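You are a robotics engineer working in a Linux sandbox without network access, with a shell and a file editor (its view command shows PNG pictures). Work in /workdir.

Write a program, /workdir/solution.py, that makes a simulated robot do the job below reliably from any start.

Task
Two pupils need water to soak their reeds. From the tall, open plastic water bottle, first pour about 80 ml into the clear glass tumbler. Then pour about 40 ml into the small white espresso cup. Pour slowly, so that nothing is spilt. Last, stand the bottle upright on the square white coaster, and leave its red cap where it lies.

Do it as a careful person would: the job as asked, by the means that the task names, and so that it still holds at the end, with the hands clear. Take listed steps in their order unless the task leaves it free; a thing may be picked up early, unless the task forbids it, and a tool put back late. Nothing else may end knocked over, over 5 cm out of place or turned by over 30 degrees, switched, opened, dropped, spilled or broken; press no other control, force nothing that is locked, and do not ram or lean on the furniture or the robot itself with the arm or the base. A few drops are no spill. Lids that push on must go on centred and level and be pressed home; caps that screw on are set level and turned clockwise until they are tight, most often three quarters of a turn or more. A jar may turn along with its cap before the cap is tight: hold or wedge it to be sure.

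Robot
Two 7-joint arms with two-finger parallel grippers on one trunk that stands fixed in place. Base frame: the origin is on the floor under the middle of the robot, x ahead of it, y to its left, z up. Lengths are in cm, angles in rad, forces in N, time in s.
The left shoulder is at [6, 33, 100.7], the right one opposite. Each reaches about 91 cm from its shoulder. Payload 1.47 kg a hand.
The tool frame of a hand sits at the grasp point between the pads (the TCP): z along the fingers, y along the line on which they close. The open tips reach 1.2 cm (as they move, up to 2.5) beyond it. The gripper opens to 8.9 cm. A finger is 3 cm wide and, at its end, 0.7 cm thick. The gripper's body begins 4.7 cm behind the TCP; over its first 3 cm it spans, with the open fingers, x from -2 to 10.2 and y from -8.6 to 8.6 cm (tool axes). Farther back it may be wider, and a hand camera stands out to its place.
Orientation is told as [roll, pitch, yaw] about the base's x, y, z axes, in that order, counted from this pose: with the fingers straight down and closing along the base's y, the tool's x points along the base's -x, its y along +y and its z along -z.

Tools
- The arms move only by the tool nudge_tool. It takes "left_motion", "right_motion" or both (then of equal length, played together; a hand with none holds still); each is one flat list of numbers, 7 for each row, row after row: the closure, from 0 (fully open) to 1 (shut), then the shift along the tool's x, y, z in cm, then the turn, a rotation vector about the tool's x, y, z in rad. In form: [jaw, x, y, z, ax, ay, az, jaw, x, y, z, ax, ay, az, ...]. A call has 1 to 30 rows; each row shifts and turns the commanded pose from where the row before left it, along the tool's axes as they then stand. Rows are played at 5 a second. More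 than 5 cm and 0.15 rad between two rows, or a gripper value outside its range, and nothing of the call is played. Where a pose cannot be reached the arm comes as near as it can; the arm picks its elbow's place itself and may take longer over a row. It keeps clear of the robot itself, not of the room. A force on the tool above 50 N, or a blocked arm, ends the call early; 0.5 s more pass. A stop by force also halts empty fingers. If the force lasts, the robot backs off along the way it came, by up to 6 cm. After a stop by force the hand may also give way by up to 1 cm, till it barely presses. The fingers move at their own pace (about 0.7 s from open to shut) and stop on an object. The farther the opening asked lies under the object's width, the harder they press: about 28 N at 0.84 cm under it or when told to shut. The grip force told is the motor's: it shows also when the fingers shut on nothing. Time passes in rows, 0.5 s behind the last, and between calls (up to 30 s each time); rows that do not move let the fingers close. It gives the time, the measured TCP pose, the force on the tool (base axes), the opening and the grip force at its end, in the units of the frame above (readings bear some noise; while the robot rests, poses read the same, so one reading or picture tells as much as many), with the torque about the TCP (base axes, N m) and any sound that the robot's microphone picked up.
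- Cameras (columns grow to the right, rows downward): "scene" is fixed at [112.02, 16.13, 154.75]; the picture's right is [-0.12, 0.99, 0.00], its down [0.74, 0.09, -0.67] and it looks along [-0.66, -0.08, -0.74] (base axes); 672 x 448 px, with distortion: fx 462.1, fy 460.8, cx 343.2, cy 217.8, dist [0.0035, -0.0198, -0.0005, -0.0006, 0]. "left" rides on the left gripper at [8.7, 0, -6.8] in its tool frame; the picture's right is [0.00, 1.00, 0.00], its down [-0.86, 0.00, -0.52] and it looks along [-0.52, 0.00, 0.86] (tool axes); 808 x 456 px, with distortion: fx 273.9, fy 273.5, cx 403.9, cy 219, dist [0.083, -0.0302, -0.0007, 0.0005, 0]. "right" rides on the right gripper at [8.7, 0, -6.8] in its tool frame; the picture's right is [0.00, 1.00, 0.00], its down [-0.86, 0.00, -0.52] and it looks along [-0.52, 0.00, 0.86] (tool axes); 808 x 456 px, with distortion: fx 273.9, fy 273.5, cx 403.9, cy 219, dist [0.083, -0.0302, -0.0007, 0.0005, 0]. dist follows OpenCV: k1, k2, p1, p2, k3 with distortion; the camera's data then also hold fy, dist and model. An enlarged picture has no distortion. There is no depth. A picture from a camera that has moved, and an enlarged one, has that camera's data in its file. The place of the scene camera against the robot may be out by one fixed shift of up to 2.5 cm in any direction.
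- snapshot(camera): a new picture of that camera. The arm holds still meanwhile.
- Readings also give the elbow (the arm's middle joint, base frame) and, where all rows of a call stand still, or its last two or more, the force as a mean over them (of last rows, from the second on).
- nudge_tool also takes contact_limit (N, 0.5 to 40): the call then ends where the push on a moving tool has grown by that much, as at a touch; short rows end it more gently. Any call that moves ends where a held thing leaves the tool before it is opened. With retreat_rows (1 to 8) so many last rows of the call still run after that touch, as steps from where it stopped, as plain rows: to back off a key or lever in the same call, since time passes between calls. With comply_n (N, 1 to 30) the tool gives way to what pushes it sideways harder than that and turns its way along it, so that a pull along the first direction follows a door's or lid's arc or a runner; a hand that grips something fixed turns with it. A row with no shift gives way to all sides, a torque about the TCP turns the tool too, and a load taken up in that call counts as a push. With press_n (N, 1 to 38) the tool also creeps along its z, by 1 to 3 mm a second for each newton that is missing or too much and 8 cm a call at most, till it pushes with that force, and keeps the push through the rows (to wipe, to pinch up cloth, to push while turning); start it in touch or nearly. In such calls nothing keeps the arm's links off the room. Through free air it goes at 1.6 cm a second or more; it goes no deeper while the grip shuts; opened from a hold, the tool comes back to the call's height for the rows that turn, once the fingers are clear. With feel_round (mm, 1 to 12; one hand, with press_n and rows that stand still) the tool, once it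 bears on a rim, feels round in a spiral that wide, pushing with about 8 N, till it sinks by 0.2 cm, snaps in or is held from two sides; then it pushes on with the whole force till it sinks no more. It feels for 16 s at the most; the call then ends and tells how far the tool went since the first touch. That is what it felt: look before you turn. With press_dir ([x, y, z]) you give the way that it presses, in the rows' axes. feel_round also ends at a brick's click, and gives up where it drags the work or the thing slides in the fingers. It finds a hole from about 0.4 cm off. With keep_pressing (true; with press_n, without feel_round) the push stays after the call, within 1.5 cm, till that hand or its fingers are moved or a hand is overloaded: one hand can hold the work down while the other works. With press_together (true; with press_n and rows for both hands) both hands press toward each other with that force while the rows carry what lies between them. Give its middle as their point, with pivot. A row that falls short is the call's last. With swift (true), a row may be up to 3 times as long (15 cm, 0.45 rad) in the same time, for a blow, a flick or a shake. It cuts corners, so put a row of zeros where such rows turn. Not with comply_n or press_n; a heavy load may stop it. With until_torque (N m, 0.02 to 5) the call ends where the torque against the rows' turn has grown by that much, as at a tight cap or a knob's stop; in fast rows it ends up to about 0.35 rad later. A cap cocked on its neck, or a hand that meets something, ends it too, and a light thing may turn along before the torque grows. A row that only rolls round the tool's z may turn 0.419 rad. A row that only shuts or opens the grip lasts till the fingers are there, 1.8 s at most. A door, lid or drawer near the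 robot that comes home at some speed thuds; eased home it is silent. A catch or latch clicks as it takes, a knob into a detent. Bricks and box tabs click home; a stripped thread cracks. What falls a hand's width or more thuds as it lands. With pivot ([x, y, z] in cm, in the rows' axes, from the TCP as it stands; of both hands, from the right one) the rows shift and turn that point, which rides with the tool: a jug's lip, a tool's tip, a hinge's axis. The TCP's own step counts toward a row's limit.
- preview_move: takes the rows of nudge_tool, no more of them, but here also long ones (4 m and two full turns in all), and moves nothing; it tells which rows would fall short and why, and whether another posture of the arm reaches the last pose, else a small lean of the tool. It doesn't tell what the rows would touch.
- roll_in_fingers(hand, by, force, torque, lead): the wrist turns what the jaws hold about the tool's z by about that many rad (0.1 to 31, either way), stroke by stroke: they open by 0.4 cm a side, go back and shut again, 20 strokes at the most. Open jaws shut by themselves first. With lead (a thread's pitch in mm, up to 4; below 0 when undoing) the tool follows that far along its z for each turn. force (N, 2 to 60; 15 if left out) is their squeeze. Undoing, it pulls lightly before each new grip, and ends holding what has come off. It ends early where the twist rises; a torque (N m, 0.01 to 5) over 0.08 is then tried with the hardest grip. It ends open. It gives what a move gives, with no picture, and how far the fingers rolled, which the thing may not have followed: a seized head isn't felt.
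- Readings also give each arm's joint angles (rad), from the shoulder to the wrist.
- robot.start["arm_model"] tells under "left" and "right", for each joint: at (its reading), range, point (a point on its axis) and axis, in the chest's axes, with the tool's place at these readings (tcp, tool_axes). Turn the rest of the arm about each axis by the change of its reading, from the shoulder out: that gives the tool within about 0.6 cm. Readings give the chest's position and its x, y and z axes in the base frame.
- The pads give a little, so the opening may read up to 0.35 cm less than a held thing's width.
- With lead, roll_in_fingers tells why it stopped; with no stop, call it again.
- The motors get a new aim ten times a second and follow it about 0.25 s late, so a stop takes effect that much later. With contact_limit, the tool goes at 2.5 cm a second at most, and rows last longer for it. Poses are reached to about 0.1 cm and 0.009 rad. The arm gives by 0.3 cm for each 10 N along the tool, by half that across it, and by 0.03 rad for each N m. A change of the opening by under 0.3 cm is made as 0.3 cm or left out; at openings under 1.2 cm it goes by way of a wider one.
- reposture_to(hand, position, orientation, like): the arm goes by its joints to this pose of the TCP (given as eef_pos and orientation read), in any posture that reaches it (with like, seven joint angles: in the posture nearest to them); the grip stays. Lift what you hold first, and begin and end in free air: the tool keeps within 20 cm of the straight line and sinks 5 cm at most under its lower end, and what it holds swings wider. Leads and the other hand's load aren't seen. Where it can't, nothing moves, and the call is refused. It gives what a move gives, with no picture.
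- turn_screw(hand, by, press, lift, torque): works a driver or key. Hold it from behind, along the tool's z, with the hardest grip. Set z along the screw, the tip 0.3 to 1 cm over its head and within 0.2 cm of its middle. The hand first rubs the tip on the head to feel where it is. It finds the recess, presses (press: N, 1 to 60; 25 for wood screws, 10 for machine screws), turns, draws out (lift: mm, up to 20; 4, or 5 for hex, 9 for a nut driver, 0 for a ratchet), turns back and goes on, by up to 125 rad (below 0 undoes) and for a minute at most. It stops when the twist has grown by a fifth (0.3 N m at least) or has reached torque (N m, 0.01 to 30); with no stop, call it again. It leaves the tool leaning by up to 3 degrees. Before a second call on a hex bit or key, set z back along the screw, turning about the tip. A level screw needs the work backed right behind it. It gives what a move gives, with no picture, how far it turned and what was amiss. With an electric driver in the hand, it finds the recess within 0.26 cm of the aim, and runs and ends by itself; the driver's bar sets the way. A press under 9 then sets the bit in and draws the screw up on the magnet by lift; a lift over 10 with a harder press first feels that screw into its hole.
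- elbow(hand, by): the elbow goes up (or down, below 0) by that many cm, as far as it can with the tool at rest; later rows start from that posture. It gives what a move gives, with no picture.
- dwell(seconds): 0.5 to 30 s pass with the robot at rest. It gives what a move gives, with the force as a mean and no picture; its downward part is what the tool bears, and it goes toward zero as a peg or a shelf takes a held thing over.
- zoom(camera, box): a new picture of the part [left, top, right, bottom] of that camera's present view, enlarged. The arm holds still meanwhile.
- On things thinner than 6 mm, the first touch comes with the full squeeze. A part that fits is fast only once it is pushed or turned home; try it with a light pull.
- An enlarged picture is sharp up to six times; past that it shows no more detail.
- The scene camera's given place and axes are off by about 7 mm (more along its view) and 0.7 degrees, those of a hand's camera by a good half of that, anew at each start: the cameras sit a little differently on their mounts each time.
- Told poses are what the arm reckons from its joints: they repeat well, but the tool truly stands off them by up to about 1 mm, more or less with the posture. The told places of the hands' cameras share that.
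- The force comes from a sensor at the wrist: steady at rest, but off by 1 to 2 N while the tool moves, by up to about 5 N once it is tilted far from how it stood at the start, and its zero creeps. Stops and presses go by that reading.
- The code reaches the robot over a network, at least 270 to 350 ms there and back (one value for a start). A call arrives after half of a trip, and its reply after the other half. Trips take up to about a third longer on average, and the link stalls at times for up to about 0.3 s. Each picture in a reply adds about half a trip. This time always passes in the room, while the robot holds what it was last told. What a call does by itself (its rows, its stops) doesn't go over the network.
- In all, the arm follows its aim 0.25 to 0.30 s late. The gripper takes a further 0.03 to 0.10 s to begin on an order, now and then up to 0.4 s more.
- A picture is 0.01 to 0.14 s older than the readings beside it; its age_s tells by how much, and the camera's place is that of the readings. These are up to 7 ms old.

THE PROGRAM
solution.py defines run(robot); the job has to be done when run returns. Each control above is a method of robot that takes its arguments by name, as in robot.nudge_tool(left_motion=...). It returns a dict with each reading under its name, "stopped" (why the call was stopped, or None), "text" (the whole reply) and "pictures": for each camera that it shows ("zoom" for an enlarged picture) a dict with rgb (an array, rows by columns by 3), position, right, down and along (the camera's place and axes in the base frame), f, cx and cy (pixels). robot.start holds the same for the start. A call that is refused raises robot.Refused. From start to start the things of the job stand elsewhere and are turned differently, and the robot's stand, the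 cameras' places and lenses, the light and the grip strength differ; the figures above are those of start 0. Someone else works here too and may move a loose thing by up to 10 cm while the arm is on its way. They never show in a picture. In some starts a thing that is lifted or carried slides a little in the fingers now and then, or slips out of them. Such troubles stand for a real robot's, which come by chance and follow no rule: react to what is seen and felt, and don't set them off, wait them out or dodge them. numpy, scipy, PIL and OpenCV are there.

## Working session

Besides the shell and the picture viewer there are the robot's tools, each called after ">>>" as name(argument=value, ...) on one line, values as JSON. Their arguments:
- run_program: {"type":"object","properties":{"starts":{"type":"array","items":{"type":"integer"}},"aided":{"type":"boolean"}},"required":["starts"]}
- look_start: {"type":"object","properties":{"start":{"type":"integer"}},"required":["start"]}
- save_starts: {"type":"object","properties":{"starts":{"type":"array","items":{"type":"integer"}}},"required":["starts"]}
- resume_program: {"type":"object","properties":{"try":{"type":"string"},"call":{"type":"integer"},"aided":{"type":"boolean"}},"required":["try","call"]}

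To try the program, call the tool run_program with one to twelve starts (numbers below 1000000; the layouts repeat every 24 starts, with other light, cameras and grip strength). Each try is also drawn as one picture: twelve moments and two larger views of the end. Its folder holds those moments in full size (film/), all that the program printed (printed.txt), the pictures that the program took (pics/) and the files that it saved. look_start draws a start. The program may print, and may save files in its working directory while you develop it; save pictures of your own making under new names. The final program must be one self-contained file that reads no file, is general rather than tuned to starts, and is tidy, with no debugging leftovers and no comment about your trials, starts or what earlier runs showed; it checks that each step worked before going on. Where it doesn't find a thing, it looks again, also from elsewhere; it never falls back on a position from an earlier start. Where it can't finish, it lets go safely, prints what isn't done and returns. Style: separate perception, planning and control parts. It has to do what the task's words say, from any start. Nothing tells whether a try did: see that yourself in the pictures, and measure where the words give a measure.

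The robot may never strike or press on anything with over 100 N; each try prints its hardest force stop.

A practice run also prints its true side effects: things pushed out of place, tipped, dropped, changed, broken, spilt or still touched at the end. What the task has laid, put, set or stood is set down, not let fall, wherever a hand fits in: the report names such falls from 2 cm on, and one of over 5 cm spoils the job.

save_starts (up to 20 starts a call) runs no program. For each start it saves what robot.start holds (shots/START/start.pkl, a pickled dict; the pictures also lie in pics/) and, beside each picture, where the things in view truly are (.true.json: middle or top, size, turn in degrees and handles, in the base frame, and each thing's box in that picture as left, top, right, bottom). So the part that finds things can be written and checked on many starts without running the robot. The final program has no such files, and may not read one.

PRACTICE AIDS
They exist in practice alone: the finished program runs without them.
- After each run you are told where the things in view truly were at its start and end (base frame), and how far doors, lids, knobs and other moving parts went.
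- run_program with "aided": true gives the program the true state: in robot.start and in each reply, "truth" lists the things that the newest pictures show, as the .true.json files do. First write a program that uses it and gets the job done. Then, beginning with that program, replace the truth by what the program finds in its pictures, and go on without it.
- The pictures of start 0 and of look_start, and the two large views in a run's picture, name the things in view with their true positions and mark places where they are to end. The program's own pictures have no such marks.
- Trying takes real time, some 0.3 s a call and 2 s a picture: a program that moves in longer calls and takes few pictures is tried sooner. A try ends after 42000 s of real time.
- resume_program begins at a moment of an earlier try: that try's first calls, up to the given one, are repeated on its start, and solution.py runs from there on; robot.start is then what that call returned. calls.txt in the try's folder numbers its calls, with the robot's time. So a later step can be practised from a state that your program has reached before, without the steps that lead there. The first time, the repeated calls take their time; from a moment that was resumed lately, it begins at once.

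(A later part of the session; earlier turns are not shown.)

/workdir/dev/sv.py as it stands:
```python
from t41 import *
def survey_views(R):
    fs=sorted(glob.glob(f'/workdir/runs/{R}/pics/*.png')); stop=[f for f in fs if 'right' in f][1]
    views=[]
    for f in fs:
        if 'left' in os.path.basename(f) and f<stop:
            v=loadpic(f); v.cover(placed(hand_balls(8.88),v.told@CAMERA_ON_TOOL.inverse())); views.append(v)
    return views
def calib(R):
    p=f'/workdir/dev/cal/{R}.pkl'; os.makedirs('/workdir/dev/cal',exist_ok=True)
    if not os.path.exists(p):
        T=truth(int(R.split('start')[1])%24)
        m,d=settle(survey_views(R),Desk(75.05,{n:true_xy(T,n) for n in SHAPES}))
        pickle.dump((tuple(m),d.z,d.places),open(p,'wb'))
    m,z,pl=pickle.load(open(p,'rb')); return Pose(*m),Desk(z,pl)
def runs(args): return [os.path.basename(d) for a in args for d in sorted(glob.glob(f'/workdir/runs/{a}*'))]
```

```bash
cd /workdir; sed -n 520,1000p solution.py
```

```text
        wall = view.sample(image, far_wall(bottle, scale, heights + slant * np.sin(FAR_SIDE)))
        slope = ndimage.gaussian_filter(wall, (2, 1, 0), order=(1, 0, 0)) / step
        edge = np.linalg.norm(slope, axis=-1)
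        edge = np.maximum(edge - ndimage.percentile_filter(edge, 40, (41, 1)), 0)
        edge /= edge + 0.5
        unbroken = np.maximum(unbroken, np.sort(edge, axis=1)[:, 15:90].mean(1))
        brighter_below = np.maximum(brighter_below, (edge ** 3 * (slope.sum(-1) < 0)).mean(1))
    is_line = (unbroken == ndimage.maximum_filter1d(unbroken, 25)) & (unbroken > 0.35)
    peaks = sorted(10 + np.flatnonzero(is_line[10:-10]), key=lambda k: -unbroken[k])
    return [heights[k - 10 + brighter_below[k - 10:k + 11].argmax(), 0] for k in peaks]


def is_water_line(view, bottle, scale, height):
    """The water is a little greener than the label, and most so just under its surface."""
    def tint(middle):
        wall = view.sample(view.rgb, far_wall(bottle, scale, middle + np.linspace(-0.2, 0.2, 9)[:, None]))
        return np.median(np.log(wall + 20).mean(0) @ [-0.5, 1, -0.5])
    under = tint(height - 0.35)
    return 0.007 < under - tint(height + 0.35) and -0.004 < under - tint(1.0) < 0.06


def water_level(view, bottle, scale):
    """The water's depth in the upright bottle, or None. The label's top edge serves as a gauge mark."""
    lines = wall_lines(view, bottle, scale)
    level = min((height for height in lines if is_water_line(view, bottle, scale, height)), default=None)
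    if level is None or bottle.R[2, 2] < np.cos(2 * DEG):
        return None
    mark = next((height for height in lines if abs(height - LABEL_TOP) < 0.5 and height > level), None)
    if mark is not None:
        eye_height = bottle.inverse().apply(view.camera.p)[2]
        level -= (mark - LABEL_TOP) * (eye_height - level) / (eye_height - mark)
    elif level < LABEL_TOP - 1:
        return None
    return level + 0.8 * BODY_RADIUS * bottle.R[2, 0]


# ======================================================================================
# Planning: the arm and its room
# ======================================================================================

GRIP_HEIGHT, GRIP_PITCH = 11.5, 15 * DEG
OPEN_WIDTH, HOLD_WIDTH = 8.3, 5.5
GRIP_ON_BOTTLE = Pose(GRIP_HEIGHT * UP, pointing(0.0, GRIP_PITCH))
MARGIN = 1.5

WORK_AREA, WORK_RADIUS = np.array([70.0, 6.0, 77.0]), 36.0      # what the left hand can serve
SURVEY_ROUNDS = (   # where the camera stands and what it looks at, from the work area's middle
    (((-26, 6, 42), (-8, -6)), ((-15, -13, 42), (5, 1)), ((0, 21, 41), (2, -3)), ((-16, 18, 39), (2, 2))),
    (((-8, 28, 39), (-2, -6)), ((2, 8, 39), (14, 6)), ((-8, -6, 46), (4, -8)), ((-30, 0, 48), (-14, -2))),
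)
ELBOW_UP = np.array([0.5, 0.0, 0.0, 1.8, 0.0, 0.2, 0.0])        # leaves the wrist free to roll both ways
LOOKOUT = Pose(np.array([36.0, -36.0, 120.0]), turn(25 * DEG * UP) @ FINGERS_DOWN)     # of the right hand


class Arm:
    """Kinematics of one arm; like the robot, it follows a path with the least joint motion."""
    LONGEST_STRETCH = 63.8      # from the shoulder to the wrist

    def __init__(self, start, side):
        model = start["arm_model"][side]
        chest = Pose(np.array(start["chest position"]), np.array(start["chest axes"]).T)
        self.home = np.array(model["at"])
        self.low, self.high = np.array(model["range"]).T + [[0.06], [-0.06]]
        self.points = chest.apply(np.array(model["point"]))
        self.axes = unit(np.array(model["axis"]) @ chest.R.T)
        self.tool = chest @ Pose(np.array(model["tcp"]), np.array(model["tool_axes"]).T)
        self.shoulder = self.points[0]

    def forward(self, joints):
        link, points, axes = Pose(np.zeros(3), np.eye(3)), [], []
        for point, axis, angle in zip(self.points, self.axes, joints - self.home):
            points.append(link.apply(point))
            axes.append(link.R @ axis)
            R = turn(axis * angle)
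            link = link @ Pose(point - R @ point, R)
        return link @ self.tool, np.array(points), np.array(axes)

    def stretch(self, joints):
        return np.linalg.norm(self.forward(joints)[1][4] - self.shoulder)

    def solve(self, pose, joints):
        """Joint angles near the given ones that reach the pose, or None."""
        for _ in range(40):
            tool, points, axes = self.forward(joints)
            error = np.r_[(pose.p - tool.p) / 25, turn_vector(pose.R @ tool.R.T)]
            if np.linalg.norm(error) < 3e-3:
                return joints
            J = np.vstack([np.cross(axes, tool.p - points).T / 25, axes.T])
            step = J.T @ np.linalg.solve(J @ J.T + 2e-3 * np.eye(6), error)
            joints = np.clip(joints + step * min(1, 0.4 / np.abs(step).max()), self.low, self.high)
        return None

    def trace(self, path, joints):
        """Poses and joint angles all along a path, or None if some of it is out of reach."""
        states = [(self.forward(joints)[0], joints)]
        longest = max(self.LONGEST_STRETCH, self.stretch(joints) + 0.3)
        for goal in path:
            first = states[-1][0]
            count = int(first.steps_to(goal, 2.5, 0.15)) + 1
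            for k in range(1, count + 1):
                pose = first.toward(goal, k / count)
                joints = self.solve(pose, joints)
                if joints is None or self.stretch(joints) > longest:
                    return None
                states.append((pose, joints))
        return states

    def strain(self, joints):
        """Zero in an easy posture; grows toward full stretch and the joints' limits."""
        slack = np.minimum(joints - self.low, self.high - joints).min()
        return max(0, self.stretch(joints) - self.LONGEST_STRETCH + 3) / 3 + max(0, 0.2 - slack) / 0.2

    def wrist_balls(self, joints):
        _, points, axes = self.forward(joints)
        wrist, aside = points[4], axes[5]
        back = axes[4] * np.sign(axes[4] @ (points[3] - wrist))
        centres = [wrist, wrist - 2 * aside, wrist + 6.5 * aside,
                   wrist + 6.5 * aside + 7 * back, wrist + 2 * aside + 14 * back, wrist + 22 * back]
        return np.column_stack([centres, np.full(len(centres), 5.0)])


def hand_balls(opening):
    """Balls (x, y, z, radius) that cover the gripper and its camera, in the tool frame."""
    pad = opening / 2
    half = [(x, pad + out, z, r) for x in (-0.8, 0.8)
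            for out, z, r in ((0.2, 1.5, 0.9), (0.5, 0, 1.0), (0.6, -1.4, 1.1), (0.8, -2.8, 1.2))]
    half += [(0, pad + 1.3, -4.5, 1.8), (0, pad / 2 + 4.6, -7.2, 1.9), (0, 4.8, -9.5, 2.3),
             (0, 2.2, -8.5, 3.4), (0, 1.5, -12, 4.2)]
    middle = [(-3.8, 0, -10.5, 2.6), (0, 0, -16, 5.0), (0, 0, -21, 4.6), (0, 0, -26, 4.6),
              (9.3, 0, -7.8, 2.3)]
    return np.vstack([half, np.array(half) * [1, -1, 1, 1], middle])


def bottle_balls():
    body = [(0, 0, z, 3.1) for z in np.linspace(3.1, 13.3, 9)]
    neck = [(0, 0, z, r) for z, r in ((15, 2.65), (16.5, 2.15), (18, 1.65), (19.6, 1.65), (21, 1.35))]
    heel = np.column_stack([circle(2.5, 0.6, all_round(16)), np.full(16, 0.6)])
    return np.vstack([body, neck, heel])


def placed(balls, pose):
    return np.column_stack([pose.apply(balls[:, :3]), balls[:, 3]])


def loaded_hand_balls(held):
    return np.vstack([hand_balls(HOLD_WIDTH), placed(bottle_balls(), held)])


def sagging_balls(held):
    """The room, in the tool frame, that the tilted bottle swings into if it slips in the fingers."""
    sags = [slipped(held, np.zeros(3), -angle * DEG, 1.0) for angle in (12, 24)]
    return np.vstack([placed(bottle_balls(), bottle) for bottle in sags])


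def columns_of(desk, names):
    """Upright cylinders (x, y, radius, top) that hold the named things."""
    columns = [(*desk.places[n], SHAPES[n].radius, desk.z + SHAPES[n].top) for n in names]
    if "cup" in names:
        columns.append((*desk.places["cup"], CUP_HANDLE_REACH, desk.z + CUP_HANDLE_TOP))
    return np.array(columns).reshape(-1, 4)


def obstacles(desk, names=VESSELS):
    return np.vstack([columns_of(desk, names), desk.clutter, (0, 0, 1e3, desk.z + LOW_CLUTTER)])


def gaps(balls, columns):
    """How far each ball's centre is beside, and over, each column."""
    beside = np.linalg.norm(balls[:, None, :2] - columns[:, :2], axis=-1) - columns[:, 2]
    return np.maximum(beside, 0), balls[:, 2:3] - columns[:, 3]


def clearance(balls, columns):
    beside, over = gaps(balls, columns)
    return (np.hypot(beside, np.maximum(over, 0)) - balls[:, 3:]).min()


def lift_needed(balls, columns, margin):
    beside, over = gaps(balls, columns)
    room = (balls[:, 3:] + margin) ** 2 - beside ** 2
    return np.max(np.sqrt(np.abs(room)) - over, where=room > 0, initial=0.0)


def least_clearance(arm, states, balls, columns):
    return min(clearance(np.vstack([placed(balls, pose), arm.wrist_balls(joints)]), columns)
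               for pose, joints in states)


def raised(pose, desk):
    """The same pose at the height at which the hand, with the bottle or without, clears everything."""
    height = max(obstacles(desk)[:, 3].max() + 3.0 + GRIP_HEIGHT, desk.z + MOUTH_HEIGHT + 7.0)
    return Pose(at_height(pose.p, height), pose.R)


def at_least_raised(pose, desk):
    return max(pose, raised(pose, desk), key=lambda option: option.p[2])


def viewing_pose(eye, target):
    sight = np.subtract(target, eye)
    dip = np.arctan2(-sight[2], np.hypot(*sight[:2]))
    R = pointing(azimuth_of(sight), dip - CAMERA_DIP + 5 * DEG)
    return Pose(eye - R @ CAMERA_ON_TOOL.p, R)


def survey_poses(stations):
    return [viewing_pose(WORK_AREA + eye, WORK_AREA + (*target, 0)) for eye, target in stations]


def looking_past_bottle(pose, point, aside, down):
    """The pose shifted, at its height, till the point shows at these slopes from the camera's axis."""
    camera = pose @ CAMERA_ON_TOOL
    ray = camera.R @ [aside, down, 1.0]
    return pose.shifted(point - camera.p - ray * (point[2] - camera.p[2]) / ray[2])


def search_poses(arm, desk, name):
    """Level poses, to the left of where a thing last stood, from which a held bottle does not hide it."""
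    straight = azimuth_of(desk.point(name) - arm.shoulder)
    for swing, aside, down in ((5, 0.9, 0.4), (-15, 0.75, 0.3), (25, 1.05, 0.45), (40, 0.85, 0.2)):
        level = raised(Pose(np.zeros(3), pointing(straight + swing * DEG, GRIP_PITCH)), desk)
        yield looking_past_bottle(level, desk.mark(name), aside, down)


def gauging_pose(arm, desk, held, swing):
    """The bottle upright before the dark patch; a light ground would shine through it like water."""
    straight = azimuth_of(desk.backdrop - arm.shoulder)
    return raised(upright(desk.backdrop - 9.0 * heading(straight), straight + swing) @ held.inverse(), desk)


# ======================================================================================
# Planning: taking the bottle and setting it down
# ======================================================================================


def upright(foot, azimuth):
    return Pose(foot, turn(azimuth * UP))


def backed_off(grip, distance):
    """A pose on the way to a grip: straight behind it at first, then curving upward."""
    return grip.shifted(-distance * grip.R[:, 2] + 0.1 * max(0, distance - 6) ** 2 * UP)


def way_up(arm, joints, desk, pose, held):
    """Straight up and then upright, drawing in toward the shoulder as far as the arm needs it."""
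    top, straight = at_least_raised(pose, desk), azimuth_of(pose.p - arm.shoulder)
    carrying = Pose(top.p, turn(straight * UP) @ held.R.T)
    for back in np.arange(0, 25, 3):
        inward = -back * heading(straight)
        path = [pose.toward(top, 0.6), top.shifted(inward / 3), carrying.shifted(inward)]
        states = arm.trace(path, joints)
        if states and arm.stretch(states[-1][1]) < arm.LONGEST_STRETCH - 2:
            return path
    return [top, carrying]


def choose_side(arm, joints, desk, foot, route):
    """The azimuth from which the open hand has most room round a bottle that stands at `foot`.

    `route` gives the path of the hand for a grip pose.
    """
    straight = azimuth_of(foot - arm.shoulder)
    balls, columns, options = hand_balls(OPEN_WIDTH), obstacles(desk), []
    for swing in np.arange(-56, 41, 8) * DEG:
        states = arm.trace(route(upright(foot, straight + swing) @ GRIP_ON_BOTTLE), joints)
        if states is None:
            continue
        room = least_clearance(arm, states, balls, columns[:-1])
        strain = max(arm.strain(q) for _, q in states[len(states) // 2:])
        options.append((min(room, 2.5) - 0.7 * strain - 0.6 * abs(swing), room, straight + swing))
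    if not options or max(options)[1] < -0.5:
        raise Setback("the hand has no free way there")
    return max(options)[2]


# ======================================================================================
# Planning: where to hold the bottle for a pour
# ======================================================================================

RIM_GAP = 0.7           # between the bottle's neck and the rim that it pours over
LIP_SETBACK = {"tumbler": 1.3, "cup": 0.9}      # the stream arcs forward from the lip


@dataclass
class Stance:
    """A way to hold the bottle over a vessel: the tool pose for every tilt of the bottle."""
    lip: np.ndarray     # where the lip would be without any lift
    azimuth: float      # the way that the mouth points
    spin: float         # of the hand round the bottle's axis; at 0 it would be on top
    held: Pose
    tilts: tuple = (0.0,)
    lifts: tuple = (0.0,)
    strain: float = 0.0

    def lift(self, tilt):
        return np.interp(tilt, self.tilts, self.lifts)

    def pose(self, tilt):
        lean = turn(self.azimuth * UP) @ turn([0, tilt, 0])
        foot = self.lip + self.lift(tilt) * UP - lean @ [MOUTH_RADIUS, 0, MOUTH_HEIGHT]
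        return Pose(foot, lean @ turn(self.spin * UP)) @ self.held.inverse()

    def run_up(self, tilt):
        return [self.pose(t) for t in np.linspace(self.tilts[0], tilt, 4)]

    def way_in(self, desk):
        """Upright on high, tilted there with the vessel in full view, then over the vessel and down."""
        tilt = self.tilts[0]
        low = self.pose(tilt).shifted(max(1.0, 10.0 - self.lift(tilt)) * UP + 3.0 * heading(self.azimuth))
        balls = placed(np.vstack([loaded_hand_balls(self.held), sagging_balls(self.held)]), low)
        low = low.shifted(lift_needed(balls, obstacles(desk), MARGIN) * UP)
        over = at_least_raised(low, desk)
        high = looking_past_bottle(over, self.lip, 0.88 * np.sign(self.spin), -0.3)
        return [Pose(high.p, self.pose(0.0).R), high, over, low]


def with_lifts(stance, desk, name, tilts, wrists=None):
    """The stance with the lip, at each tilt, as low as the room round the vessel allows."""
    flat = replace(stance, tilts=(0.0,), lifts=(0.0,))
    own = columns_of(desk, [name])
    others = obstacles(desk, [other for other in VESSELS if other != name])
    balls, sagging, lifts = loaded_hand_balls(stance.held), sagging_balls(stance.held), []
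    for k, pose in enumerate(map(flat.pose, tilts)):
        body = placed(balls if wrists is None else np.vstack([balls, wrists[k]]), pose)
        lifts.append(max(lift_needed(body, own, RIM_GAP), lift_needed(body, others[:-1], MARGIN),
                         lift_needed(placed(sagging, pose), others[:-1], RIM_GAP),
                         lift_needed(body, others[-1:], 0.3)))
    return replace(stance, tilts=tuple(tilts), lifts=tuple(lifts))


def fit_stance(arm, joints, desk, name, stance, tilts, from_afar):
    """The stance fitted to the vessel and the whole arm, or None if it is out of reach."""
    lip = desk.point(name, SHAPES[name].top) - LIP_SETBACK[name] * heading(stance.azimuth)
    stance = with_lifts(replace(stance, lip=lip), desk, name, tilts)
    if from_afar:
        states = arm.trace(stance.way_in(desk), joints)
        if states is None:
            return None
        joints = states[-1][1]
    wrists, strain = [], 0.0
    for tilt in tilts:
        states = arm.trace([stance.pose(tilt)], joints)
        if states is None:
            return None
        pose, joints = states[-1]
        wrists.append(placed(arm.wrist_balls(joints), pose.inverse()))
        strain = max(strain, arm.strain(joints))
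    return with_lifts(replace(stance, strain=strain), desk, name, tilts, wrists)


def choose_stance(arm, joints, desk, name, held, tilts, first_flow):
    """The stance in easy reach in which the water has the shortest fall.

    A hand that lies flatter reaches farther, but its camera sees less of the vessel.
    """
    straight = azimuth_of(desk.point(name) - arm.shoulder)
    options = []
    for side in (1, -1):
        for swing in np.arange(-50, 51, 12.5) * DEG:
            for spin, drawback in ((50 * DEG, 0.0), (62 * DEG, 0.0), (68 * DEG, 0.7), (74 * DEG, 1.2)):
                draft = Stance(np.zeros(3), straight - side * (85 * DEG + swing), side * spin, held)
                stance = fit_stance(arm, joints, desk, name, draft, tilts, from_afar=True)
                if stance is not None:
                    cost = stance.lift(first_flow) + stance.strain + 0.6 * abs(swing) + 0.5 * (side < 0)
                    options.append((cost + drawback, stance))
    if not options:
        raise Setback(f"the {name} is out of reach")
    return min(options, key=lambda option: option[0])[1]


# ======================================================================================
# Planning: how far and how long to tilt
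# ======================================================================================

ROW_TIME, MOST_ROWS = 0.2, 30
CALL_PAUSE = 0.9        # the arm rests this long between two calls
WEIR = 24.3             # flow from the level bottle, per cube of the water's height over the lip
POUR_HEAD = 0.8         # a slow stream that does not yet break up into drops
TIP_RATE, BACK_RATE = 5 * DEG, 10 * DEG
RUN_UP = 9 * DEG        # a pour begins and ends this far short of the tilt at which water comes


def bottle_slices(top):
    edges = np.linspace(BOTTLE_HEIGHTS[0], top, 151)
    heights = (edges[1:] + edges[:-1]) / 2
    return heights, np.interp(heights, BOTTLE_HEIGHTS, BOTTLE_BORES), edges[1] - edges[0]


def volume_at_level(level):
    _, radii, thickness = bottle_slices(level)
    return np.pi * thickness * np.sum(radii ** 2)


def volume_at_tilt(tilt, head):
    """What the tilted bottle holds with the surface `head` above its lip."""
    heights, radii, thickness = bottle_slices(MOUTH_HEIGHT)
    tilt, head = np.asarray(tilt)[..., None], np.asarray(head)[..., None]
    surface = BOTTLE_BORES[-1] - ((MOUTH_HEIGHT - heights) * np.cos(tilt) + head) / np.sin(tilt)
    cut = np.clip(surface / radii, -1, 1)
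    return thickness * np.sum(radii ** 2 * (np.arccos(cut) - cut * np.sqrt(1 - cut ** 2)), axis=-1)


def tilt_for(volume, head=0.0):
    tilts = np.arange(115, 30, -1) * DEG
    return np.interp(volume, volume_at_tilt(tilts, head), tilts)


def flow(volume, tilt):
    heads = np.linspace(0, 2, 11)
    head = np.interp(volume, volume_at_tilt(tilt, heads), heads)
    return WEIR * (1 + 2 * np.cos(tilt)) * head ** 3


def outflow(volume, tilts):
    """What runs out while the rows with these tilts are played."""
    rows = np.arange(len(tilts))
    ends = (rows + 1) * ROW_TIME + rows // MOST_ROWS * CALL_PAUSE
    times = np.column_stack([ends - 0.999 * ROW_TIME, ends]).ravel()
    step, left = 0.05, volume
    for tilt in np.interp(np.arange(0, ends[-1], step), times, np.r_[tilts[0], np.repeat(tilts, 2)[:-1]]):
        left -= step * flow(left, tilt)
    return volume - left


def plan_tilts(volume, amount):
    """The tilt for each row of a pour: tip to a steady stream, keep it up, and break off in time."""
    ramp, left = [tilt_for(volume) - RUN_UP], volume
    while left > max(volume - amount - 5, 3):
        ramp.append(min(ramp[-1] + TIP_RATE * ROW_TIME, tilt_for(left, POUR_HEAD)))
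        left -= ROW_TIME * flow(left, ramp[-1])
    rest = tilt_for(volume - amount) - RUN_UP

    def broken_off(moment):
        rows = np.arange(len(ramp) + MOST_ROWS)
        tilts = (np.interp(np.minimum(rows, moment), rows[:len(ramp)], ramp)
                 - BACK_RATE * ROW_TIME * np.maximum(rows - moment, 0))
        return tilts[(rows <= moment) | (tilts > rest)]

    moments = np.arange(0, len(ramp), 0.5)
    return broken_off(np.interp(amount, [outflow(volume, broken_off(m)) for m in moments], moments))


# ======================================================================================
# Control: one hand
# ======================================================================================


class Hand:
    """Moves one hand along paths given in the base frame, and keeps its latest readings."""
    CLOSURES, WIDTHS = (1.0, 0.3, 0.0), (0.0, 6.2, 8.88)
    FORCE_PER_CM = 17.0

    def __init__(self, robot, side):
        self.robot, self.side = robot, side
        self.arm = Arm(robot.start, side)
        self.reply = robot.start
        self.aim = self.pose        # rows count from the commanded pose, not the measured one
        self.closure = 0.0
        self.mount = AS_TOLD

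    def reading(self, name):
        return np.array(self.reply[f"{self.side}_{name}"], float)

    @property
    def pose(self):
        R = Rotation.from_euler("xyz", self.reading("orientation")).as_matrix() @ FINGERS_DOWN
        return Pose(self.reading("eef_pos"), R)

    @property
    def joints(self):
        return self.reading("joint angles")

    def play(self, poses, **options):
        """One call, with a row for each pose. Gives the reason if it was stopped."""
        rows, last = [], self.aim
        for pose in poses:
            step = last.inverse() @ pose
            rows += [float(v) for v in (self.closure, *step.p, *turn_vector(step.R))]
            last = pose
        self.reply = self.robot.nudge_tool(**{f"{self.side}_motion": rows}, **options)
```

```bash
cd /workdir; sed -n 1000,1491p solution.py
```

```text
        self.reply = self.robot.nudge_tool(**{f"{self.side}_motion": rows}, **options)
        strayed = self.reply["stopped"] or last.steps_to(self.pose, 0.5, 0.03) > 1
        self.aim = self.pose if strayed else last.toward(self.pose, 0.3)
        return self.reply["stopped"]

    def follow(self, path, speed=9.0, turn_speed=0.35):
        """Go through the poses, easing in and out so that the water stays calm."""
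        keys = [self.aim, *path]
        spans = [max(a.steps_to(b, speed, turn_speed), 1e-6) for a, b in zip(keys, path)]
        times = np.r_[0, np.cumsum(spans)]
        calls = int(times[-1] / ROW_TIME / (MOST_ROWS - 3)) + 1
        rows = int(times[-1] / ROW_TIME / calls) + 3
        eased = (1 - np.cos(np.pi * np.arange(1, rows + 1) / rows)) / 2
        for call in range(calls):
            spots = np.interp((call + eased) / calls * times[-1], times, np.arange(len(keys)))
            legs = np.minimum(spots.astype(int), len(path) - 1)
            stopped = self.play([keys[k].toward(keys[k + 1], s - k) for k, s in zip(legs, spots)])
            if stopped:
                raise Setback("the bottle slipped") if "left the tool" in stopped else Failure(stopped)
        if self.pose.steps_to(path[-1], 0.8, 0.04) > 1:
            raise Setback(f"the {self.side} arm fell short of its aim")

    def open_to(self, width):
        self.closure = np.interp(width, self.WIDTHS, self.CLOSURES)
        self.play([self.aim])

    def squeeze(self, force):
        """Close on the soft bottle step by step, until the grip has about that force."""
        width, missing = 2 * BODY_RADIUS + 1.15, force
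        while missing > 3.5 and width > 4.8:
            width -= np.clip(missing / self.FORCE_PER_CM, 0.31, 0.55)
            self.open_to(width)
            self.play([self.aim])
            missing = force - self.reading("gripper_force")

    def reposture(self, pose, like):
        orientation = Rotation.from_matrix(pose.R @ FINGERS_DOWN.T).as_euler("xyz")
        self.reply = self.robot.reposture_to(hand=self.side, position=pose.p.tolist(),
                                             orientation=orientation.tolist(), like=like.tolist())
        self.aim = self.pose

    def lift_elbow(self):
        with suppress(self.robot.Refused):
            self.reply = self.robot.elbow(hand=self.side, by=20)
            self.aim = self.pose

    def upward_force(self):
        return self.robot.dwell(seconds=1.0)[f"{self.side}_mean force"][2]

    def look(self, blockers):
        return View(self.robot.snapshot(camera=self.side)["pictures"][self.side], self.mount, blockers)

    def look_closer(self, view, points, blockers=()):
        """An enlarged picture of the part of the present view that holds the points."""
        size = np.array(view.clear.shape[::-1])
        pixels = view.project(points).reshape(-1, 2)
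        pixels = np.clip(pixels[pixels[:, 0] > -size[0]], 20, size - 20)
        box = [int(v) for v in (*pixels.min(0) - 20, *pixels.max(0) + 20)]
        return View(self.robot.zoom(camera=self.side, box=box)["pictures"]["zoom"], self.mount, blockers)


# ======================================================================================
# Control: the job
# ======================================================================================

MOVED_AT_MOST = 13.0    # how far from its last place a thing is looked for
SIGHT_TILT = 64 * DEG   # up to this tilt the camera sees the vessel under the bottle's mouth
SLIP_AT_POUR = (1.8, 11 * DEG)      # the most that the bottle may have slid and turned in the fingers
GRIP_FORCE = 13.0       # holds the tilted bottle without crushing its thin plastic
LARGEST_DOSES = {"tumbler": 78.0, "cup": 33.0}      # too little can be topped up, too much stays
ENOUGH = 0.92           # share of a serving from which on it is not topped up
TRIES, POURS, REGRIPS = 4, 6, 10


class Job:
    def __init__(self, robot):
        self.start = robot.start
        self.hand, self.helper = Hand(robot, "left"), Hand(robot, "right")
        self.arm = self.hand.arm
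        self.desk = None
        self.held = None        # the bottle's pose in the tool frame
        self.gripped = None     # the same as the camera saw it when the fingers closed
        self.trim = AS_TOLD     # takes the error out of the bottle's pose as the camera sees it
        self.scale = None       # how the fingers flatten the bottle
        self.volume = None
        self.last_served = None
        self.poured = dict.fromkeys(VESSELS, 0.0)
        self.on_coaster = False

    # ---- looking ---------------------------------------------------------------------

    def in_the_way(self):
        if self.held is None:
            return placed(hand_balls(self.hand.reading("opening")), self.hand.pose)
        return placed(loaded_hand_balls(self.held), self.hand.pose)

    def look(self):
        return self.hand.look(self.in_the_way())

    def survey(self):
        """Look from several sides until all the things are found, and learn how the cameras sit."""
        views = [View(self.start["pictures"]["left"], blockers=self.in_the_way())]
        self.helper.follow([LOOKOUT], speed=15)
        first = survey_poses(SURVEY_ROUNDS[0])[0].shifted(8 * UP)
        self.hand.follow([Pose(at_height(self.hand.aim.p, LOOKOUT.p[2]), self.hand.aim.R)], speed=15)
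        self.hand.reposture(first, self.arm.solve(first, ELBOW_UP))
        for stations in SURVEY_ROUNDS:
            for pose in survey_poses(stations):
                if self.arm.trace([pose], self.hand.joints):
                    self.hand.follow([pose], speed=15, turn_speed=0.45)
                    views.append(self.look())
            z = rough_desk_height(views[1:], WORK_AREA, WORK_RADIUS)
            places = {name: agreed_place(views, name, at_height(WORK_AREA, z + shape.mark), WORK_RADIUS)
                      for name, shape in SHAPES.items()}
            missing = [name for name, place in places.items() if place is None]
            if not missing:
                break
        else:
            raise Failure("could not find the " + " and the ".join(missing))
        self.hand.mount, self.desk = settle(views, Desk(z, places))
        for view in views:
            view.cover(placed(bottle_balls(), upright(self.desk.point("bottle"), 0.0)))
        self.desk.clutter = tall_clutter(views, self.desk, WORK_AREA, WORK_RADIUS)
        self.desk.backdrop = darkest_patch(views[1:], self.desk)
        view = self.helper.look(self.in_the_way())
        point, sureness = spot_thing(view, "coaster", self.desk.mark("coaster"), 2.0)
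        if sureness >= 1:
            self.helper.mount = AS_TOLD.shifted((self.desk.mark("coaster") - point) @ view.told.R)

    def find(self, name, view, hand=None):
        """Bring a thing's place up to date from the present view. Tells whether it shows."""
        point = confirm_thing(view, name, self.desk.mark(name))
        if point is None:
            point, sureness = spot_thing(view, name, self.desk.mark(name), MOVED_AT_MOST)
            if 0.5 < sureness < 1.2:
                around = point + circle(SHAPES[name].radius + 1, 0, all_round(24))
                closer = (hand or self.hand).look_closer(view, around, self.in_the_way())
                point, sureness = spot_thing(closer, name, point, 1.0)
            if sureness < 1:
                return False
        self.desk.places[name] = point[:2]
        return True

    def search(self, name):
        """Look for a thing that has gone out of sight, from one side after another."""
        self.rise()
        if self.held is None:
            poses = survey_poses(sum(SURVEY_ROUNDS, ()))
        else:
            poses = search_poses(self.arm, self.desk, name)
        for pose in poses:
            if self.arm.trace([pose], self.hand.joints):
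                self.move([pose])
                if self.find(name, self.look()):
                    return
        raise Failure(f"the {name} is no longer to be seen")

    def has_moved(self, name, place):
        return np.linalg.norm(self.desk.places[name] - place) > 1.5

    def is_as_planned(self, name, view):
        """Whether a thing, and the vessels if they show, still stand where they did."""
        before = dict(self.desk.places)
        if not self.find(name, view):
            self.search(name)
            return False
        for other in sorted(set(VESSELS) - {name}):
            self.find(other, view)
        return not any(self.has_moved(*entry) for entry in before.items())

    def see_hold(self):
        """Measure how the bottle now sits in the fingers. Gives the view, or None if that doesn't show."""
        view, tool = self.look(), self.hand.pose
        bottle = locate_held_bottle(view, tool @ self.gripped, tool.p, self.scale)
        if bottle is None:
            return None
        self.held = tool.inverse() @ bottle @ self.trim
        return view

    def check_hold(self):
        for _ in range(TRIES):
            view = self.see_hold()
            if view is not None:
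                return view
            self.move([self.hand.aim.shifted(0.7 * UP)])
        raise Setback("the camera does not show how the bottle sits in the fingers")

    def has_slipped(self, slide=1.3, angle=6 * DEG):
        return self.held.inverse().steps_to(GRIP_ON_BOTTLE, slide, angle) > 1

    # ---- carrying --------------------------------------------------------------------

    def move(self, path, **pace):
        try:
            self.hand.follow(path, **pace)
        finally:
            self.feel_bottle()

    def feel_bottle(self):
        if self.held is not None and self.hand.reading("gripper_force") < 3:
            self.desk.places["bottle"] = (self.hand.pose @ self.held).p[:2]
            self.let_go()
            raise Setback("the bottle slipped out of the fingers")

    def rise(self):
        """Go straight up, clear of everything, and bring a held bottle upright."""
        if self.held is None:
            self.move([at_least_raised(self.hand.aim, self.desk)])
        else:
            self.move(way_up(self.arm, self.hand.joints, self.desk, self.hand.aim, self.held))

    def let_go(self):
        self.held = None
        for width in (5.8, 6.4, OPEN_WIDTH):
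            self.hand.open_to(width)
        self.move([backed_off(self.hand.aim, 6), backed_off(self.hand.aim, 8)], speed=5)
        self.rise()

    # ---- taking the bottle -----------------------------------------------------------

    def approach(self):
        """Close in on the bottle, look by look. Gives its pose, or None if it has been moved."""
        stages = (17, 13, 10, 7, 4, 0)
        azimuth = choose_side(self.arm, self.hand.joints, self.desk, self.desk.point("bottle"),
                              lambda grip: [backed_off(grip, distance) for distance in stages])
        standing = upright(self.desk.point("bottle"), azimuth)
        self.move([raised(backed_off(standing @ GRIP_ON_BOTTLE, stages[0]), self.desk)], speed=15)
        self.hand.lift_elbow()
        if not self.is_as_planned("bottle", self.look()):
            return None
        for distance in stages:
            self.move([backed_off(standing @ GRIP_ON_BOTTLE, distance)])
            view = self.look()
            seen = locate_standing_bottle(view, standing)
            if seen is None:
                self.find("bottle", view)
                self.move([backed_off(standing @ GRIP_ON_BOTTLE, max(distance, 7))])
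                self.rise()
                return None
            ring = (seen @ RING_ON_BOTTLE).p
            self.desk.places["bottle"] = ring[:2]
            standing = upright(self.desk.point("bottle"), azimuth)
        self.trim = seen.inverse() @ upright(ring - RING_HEIGHT * UP, azimuth)
        return seen @ self.trim

    def take_bottle(self):
        self.hand.open_to(OPEN_WIDTH)
        for _ in range(TRIES):
            bottle = self.approach()
            if bottle is not None:
                break
        else:
            raise Failure("could not get the fingers round the bottle")
        self.move([bottle @ GRIP_ON_BOTTLE])
        self.hand.squeeze(GRIP_FORCE)
        self.held = self.hand.pose.inverse() @ bottle
        self.gripped = self.held @ self.trim.inverse()
        self.feel_bottle()
        width = squeezed_width(self.look(), bottle @ self.trim.inverse(), self.hand.reading("opening"))
        self.scale = squeezed(width)
        self.move([self.hand.aim.shifted(1.5 * UP)], speed=3)
        self.check_hold()
        self.rise()

    def take_anew(self):
        self.put_back()
        self.take_bottle()

    def ensure_good_hold(self):
        """Take the bottle anew if it has slid or turned too far in the fingers. Gives the last view."""
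        view = self.check_hold()
        for _ in range(REGRIPS):
            if not self.has_slipped():
                break
            self.take_anew()
            view = self.check_hold()
        return view

    # ---- pouring ---------------------------------------------------------------------

    def gauge(self):
        """The water in the bottle, once two looks from different sides agree; else None."""
        readings = []
        for swing in (7, -7, -20, 0, 20, 13):
            pose = gauging_pose(self.arm, self.desk, self.held, swing * DEG)
            if self.arm.trace([pose], self.hand.joints):
                self.move([pose])
            view = self.ensure_good_hold()
            bottle = self.hand.pose @ self.held
            wall = far_wall(bottle, self.scale, np.array([[0.0], [SHOULDER + 0.5]]))
            level = water_level(self.hand.look_closer(view, wall), bottle, self.scale)
            if level is not None:
                readings.append(volume_at_level(level))
                alike = [volume for volume in readings if abs(volume - readings[-1]) < 3]
                if len(alike) > 1:
                    return np.mean(alike)
        return None

    def line_up(self, name, first, deepest):
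        """Bring the lip over the vessel. Gives the stance, or None if the vessel or the bottle shifted."""
        tilts = np.linspace(min(SIGHT_TILT, first - 4 * DEG), deepest, 9)
        stance = choose_stance(self.arm, self.hand.joints, self.desk, name, self.held, tilts, first + RUN_UP)
        way = stance.way_in(self.desk)
        for leg in (way[:2], way[2:]):
            self.move(leg)
            view = self.check_hold()
            if self.has_slipped(*SLIP_AT_POUR) or not self.is_as_planned(name, view):
                return None
        stance = replace(stance, held=self.held)
        stance = fit_stance(self.arm, self.hand.joints, self.desk, name, stance, tilts, from_afar=False)
        if stance is None:
            return None
        self.move(stance.run_up(first), speed=6, turn_speed=0.2)
        self.check_hold()
        if self.has_slipped(*SLIP_AT_POUR) or stance.held.steps_to(self.held, 1.5, 5 * DEG) > 1:
            return None
        return replace(stance, held=self.held)

    def pour(self, name, amount):
        tilts = plan_tilts(self.volume, amount)
        for _ in range(REGRIPS):
            stance = self.line_up(name, tilts[0], tilts.max())
            if stance is not None:
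                break
            self.rise()
            self.ensure_good_hold()
        else:
            raise Failure(f"could not bring the bottle over the {name}")
        for first in range(0, len(tilts), MOST_ROWS):
            if self.hand.play([stance.pose(tilt) for tilt in tilts[first:first + MOST_ROWS]]):
                break
        self.book(name, amount)
        self.feel_bottle()
        self.withdraw(name, stance, tilts[0])

    def withdraw(self, name, stance, tilt):
        """Go back the way that the hand came, so that the arm returns to its easy posture."""
        low, *way_out = stance.way_in(self.desk)[::-1]
        self.move([*stance.run_up(tilt)[::-1], low], speed=7, turn_speed=0.25)
        place = self.desk.places[name]
        if self.find(name, self.check_hold()) and self.has_moved(name, place):
            print(f"The {name} was moved during the pour; some water may have missed it.")
        self.move(way_out)

    def book(self, name, amount):
        self.last_served = name
        self.poured[name] += amount
        self.volume -= amount

    def is_served(self, name):
        return self.poured[name] > ENOUGH * SERVINGS[name]

    def take_stock(self):
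        """Gauge the bottle, and correct by it the amount that was last poured."""
        left = self.gauge()
        if left is None:
            self.take_anew()
            left = self.gauge()
        if self.last_served is None:
            if left is None:
                raise Setback("the water level in the bottle cannot be read")
            self.volume = left
        elif left is None:
            print(f"No level to be read; the amount in the {self.last_served} is reckoned from the flow.")
        else:
            self.book(self.last_served, self.volume - left)

    def serve(self, name):
        """Pour, see by the bottle's level what came out, and top up if it was too little."""
        for _ in range(POURS):
            if self.is_served(name):
                return
            wanted = SERVINGS[name] - self.poured[name]
            if self.volume < wanted + 5:
                raise Failure("there is too little water in the bottle")
            self.pour(name, min(wanted, LARGEST_DOSES[name]))
            self.take_stock()
        if not self.is_served(name):
            raise Failure(f"too little water runs into the {name}")

    # ---- setting the bottle down -----------------------------------------------------

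    def hover_over(self, foot):
        """Carry the bottle to above a spot. Gives the azimuth at which the hand has room there."""
        def route(grip):
            way_out = [backed_off(grip, 6), raised(backed_off(grip, 8), self.desk)]
            return [raised(grip, self.desk), grip, *way_out]
        azimuth = choose_side(self.arm, self.hand.joints, self.desk, foot, route)
        self.move([raised(upright(foot, azimuth) @ self.held.inverse(), self.desk)])
        return azimuth

    def lower_to(self, foot, azimuth):
        self.see_hold()
        self.move([upright(foot, azimuth) @ self.held.inverse()], speed=6)

    def set_down(self, foot, azimuth):
        """Lower the bottle until the desk bears it, and let go."""
        self.lower_to(foot + 1.5 * UP, azimuth)
        hanging = self.hand.upward_force()
        way_down = [self.hand.aim.shifted(-drop * UP) for drop in np.arange(0.1, 3.0, 0.1)]
        self.hand.play(way_down, contact_limit=3)
        for pose in way_down:
            if pose.p[2] < self.hand.aim.p[2]:
                if self.hand.upward_force() > hanging + 0.7:
                    self.desk.places["bottle"] = foot[:2]
                    return self.let_go()
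                self.hand.play([pose])
        raise Failure("the bottle does not come to stand")

    def put_back(self):
        """Stand the bottle where it was taken from, or on the coaster if a vessel stands there now."""
        foot = self.desk.point("bottle")
        if clearance(placed(bottle_balls(), upright(foot, 0.0)), columns_of(self.desk, VESSELS)) < -0.5:
            foot = self.desk.mark("coaster")
        self.set_down(foot, self.hover_over(foot))

    def watch_coaster(self):
        """The right hand's camera keeps the coaster in sight while the bottle hides it from the left's."""
        return self.find("coaster", self.helper.look(self.in_the_way()), self.helper)

    def stand_on_coaster(self):
        for again in range(TRIES):
            place = self.desk.places["coaster"]
            azimuth = self.hover_over(self.desk.mark("coaster"))
            if not self.watch_coaster() and not again:
                self.search("coaster")
            elif not self.has_moved("coaster", place):
                self.lower_to(self.desk.mark("coaster") + 5 * UP, azimuth)
                self.watch_coaster()
                if not self.has_moved("coaster", place):
                    return self.set_down(self.desk.mark("coaster"), azimuth)
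                self.rise()
        raise Failure("could not bring the bottle over the coaster")

    def see_bottle_on_coaster(self):
        view = self.look()
        self.find("coaster", view)
        if not self.find("bottle", view):
            self.search("bottle")
        return not self.has_moved("bottle", self.desk.places["coaster"])

    # ---- the whole -------------------------------------------------------------------

    def attempt(self):
        """Take the bottle and do what is still to be done."""
        self.take_bottle()
        if not all(map(self.is_served, VESSELS)):
            self.take_stock()
            for name in VESSELS:
                self.serve(name)
        self.stand_on_coaster()
        self.on_coaster = self.see_bottle_on_coaster()
        if not self.on_coaster:
            raise Setback("the bottle does not stand on the middle of the coaster")

    def do(self):
        self.survey()
        for again in range(TRIES + 2):
            try:
                if again:
                    self.free_hand()
                    self.search("bottle")
                return self.attempt()
            except Setback as setback:
                print(f"Setback: {setback}.")
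        raise Failure("there were too many setbacks")

    def free_hand(self):
        """Stand a held bottle back where it was taken from, and move the hand clear."""
        if self.desk is not None:
            self.rise()
        if self.held is not None:
            self.put_back()

    def report(self):
        for name, amount in SERVINGS.items():
            state = "Done" if self.is_served(name) else "NOT done"
            print(f"{state}: {amount:.0f} ml into the {name} ({self.poured[name]:.0f} ml poured).")
        print(f"{'Done' if self.on_coaster else 'NOT done'}: the bottle stood on the coaster.")


def run(robot):
    job = Job(robot)
    try:
        job.do()
    except (Failure, robot.Refused) as trouble:
        print(f"Cannot finish: {trouble}.")
        try:
            job.free_hand()
        except (Failure, robot.Refused) as further:
            print(f"Cannot put the bottle back: {further}.")
    job.report()
```

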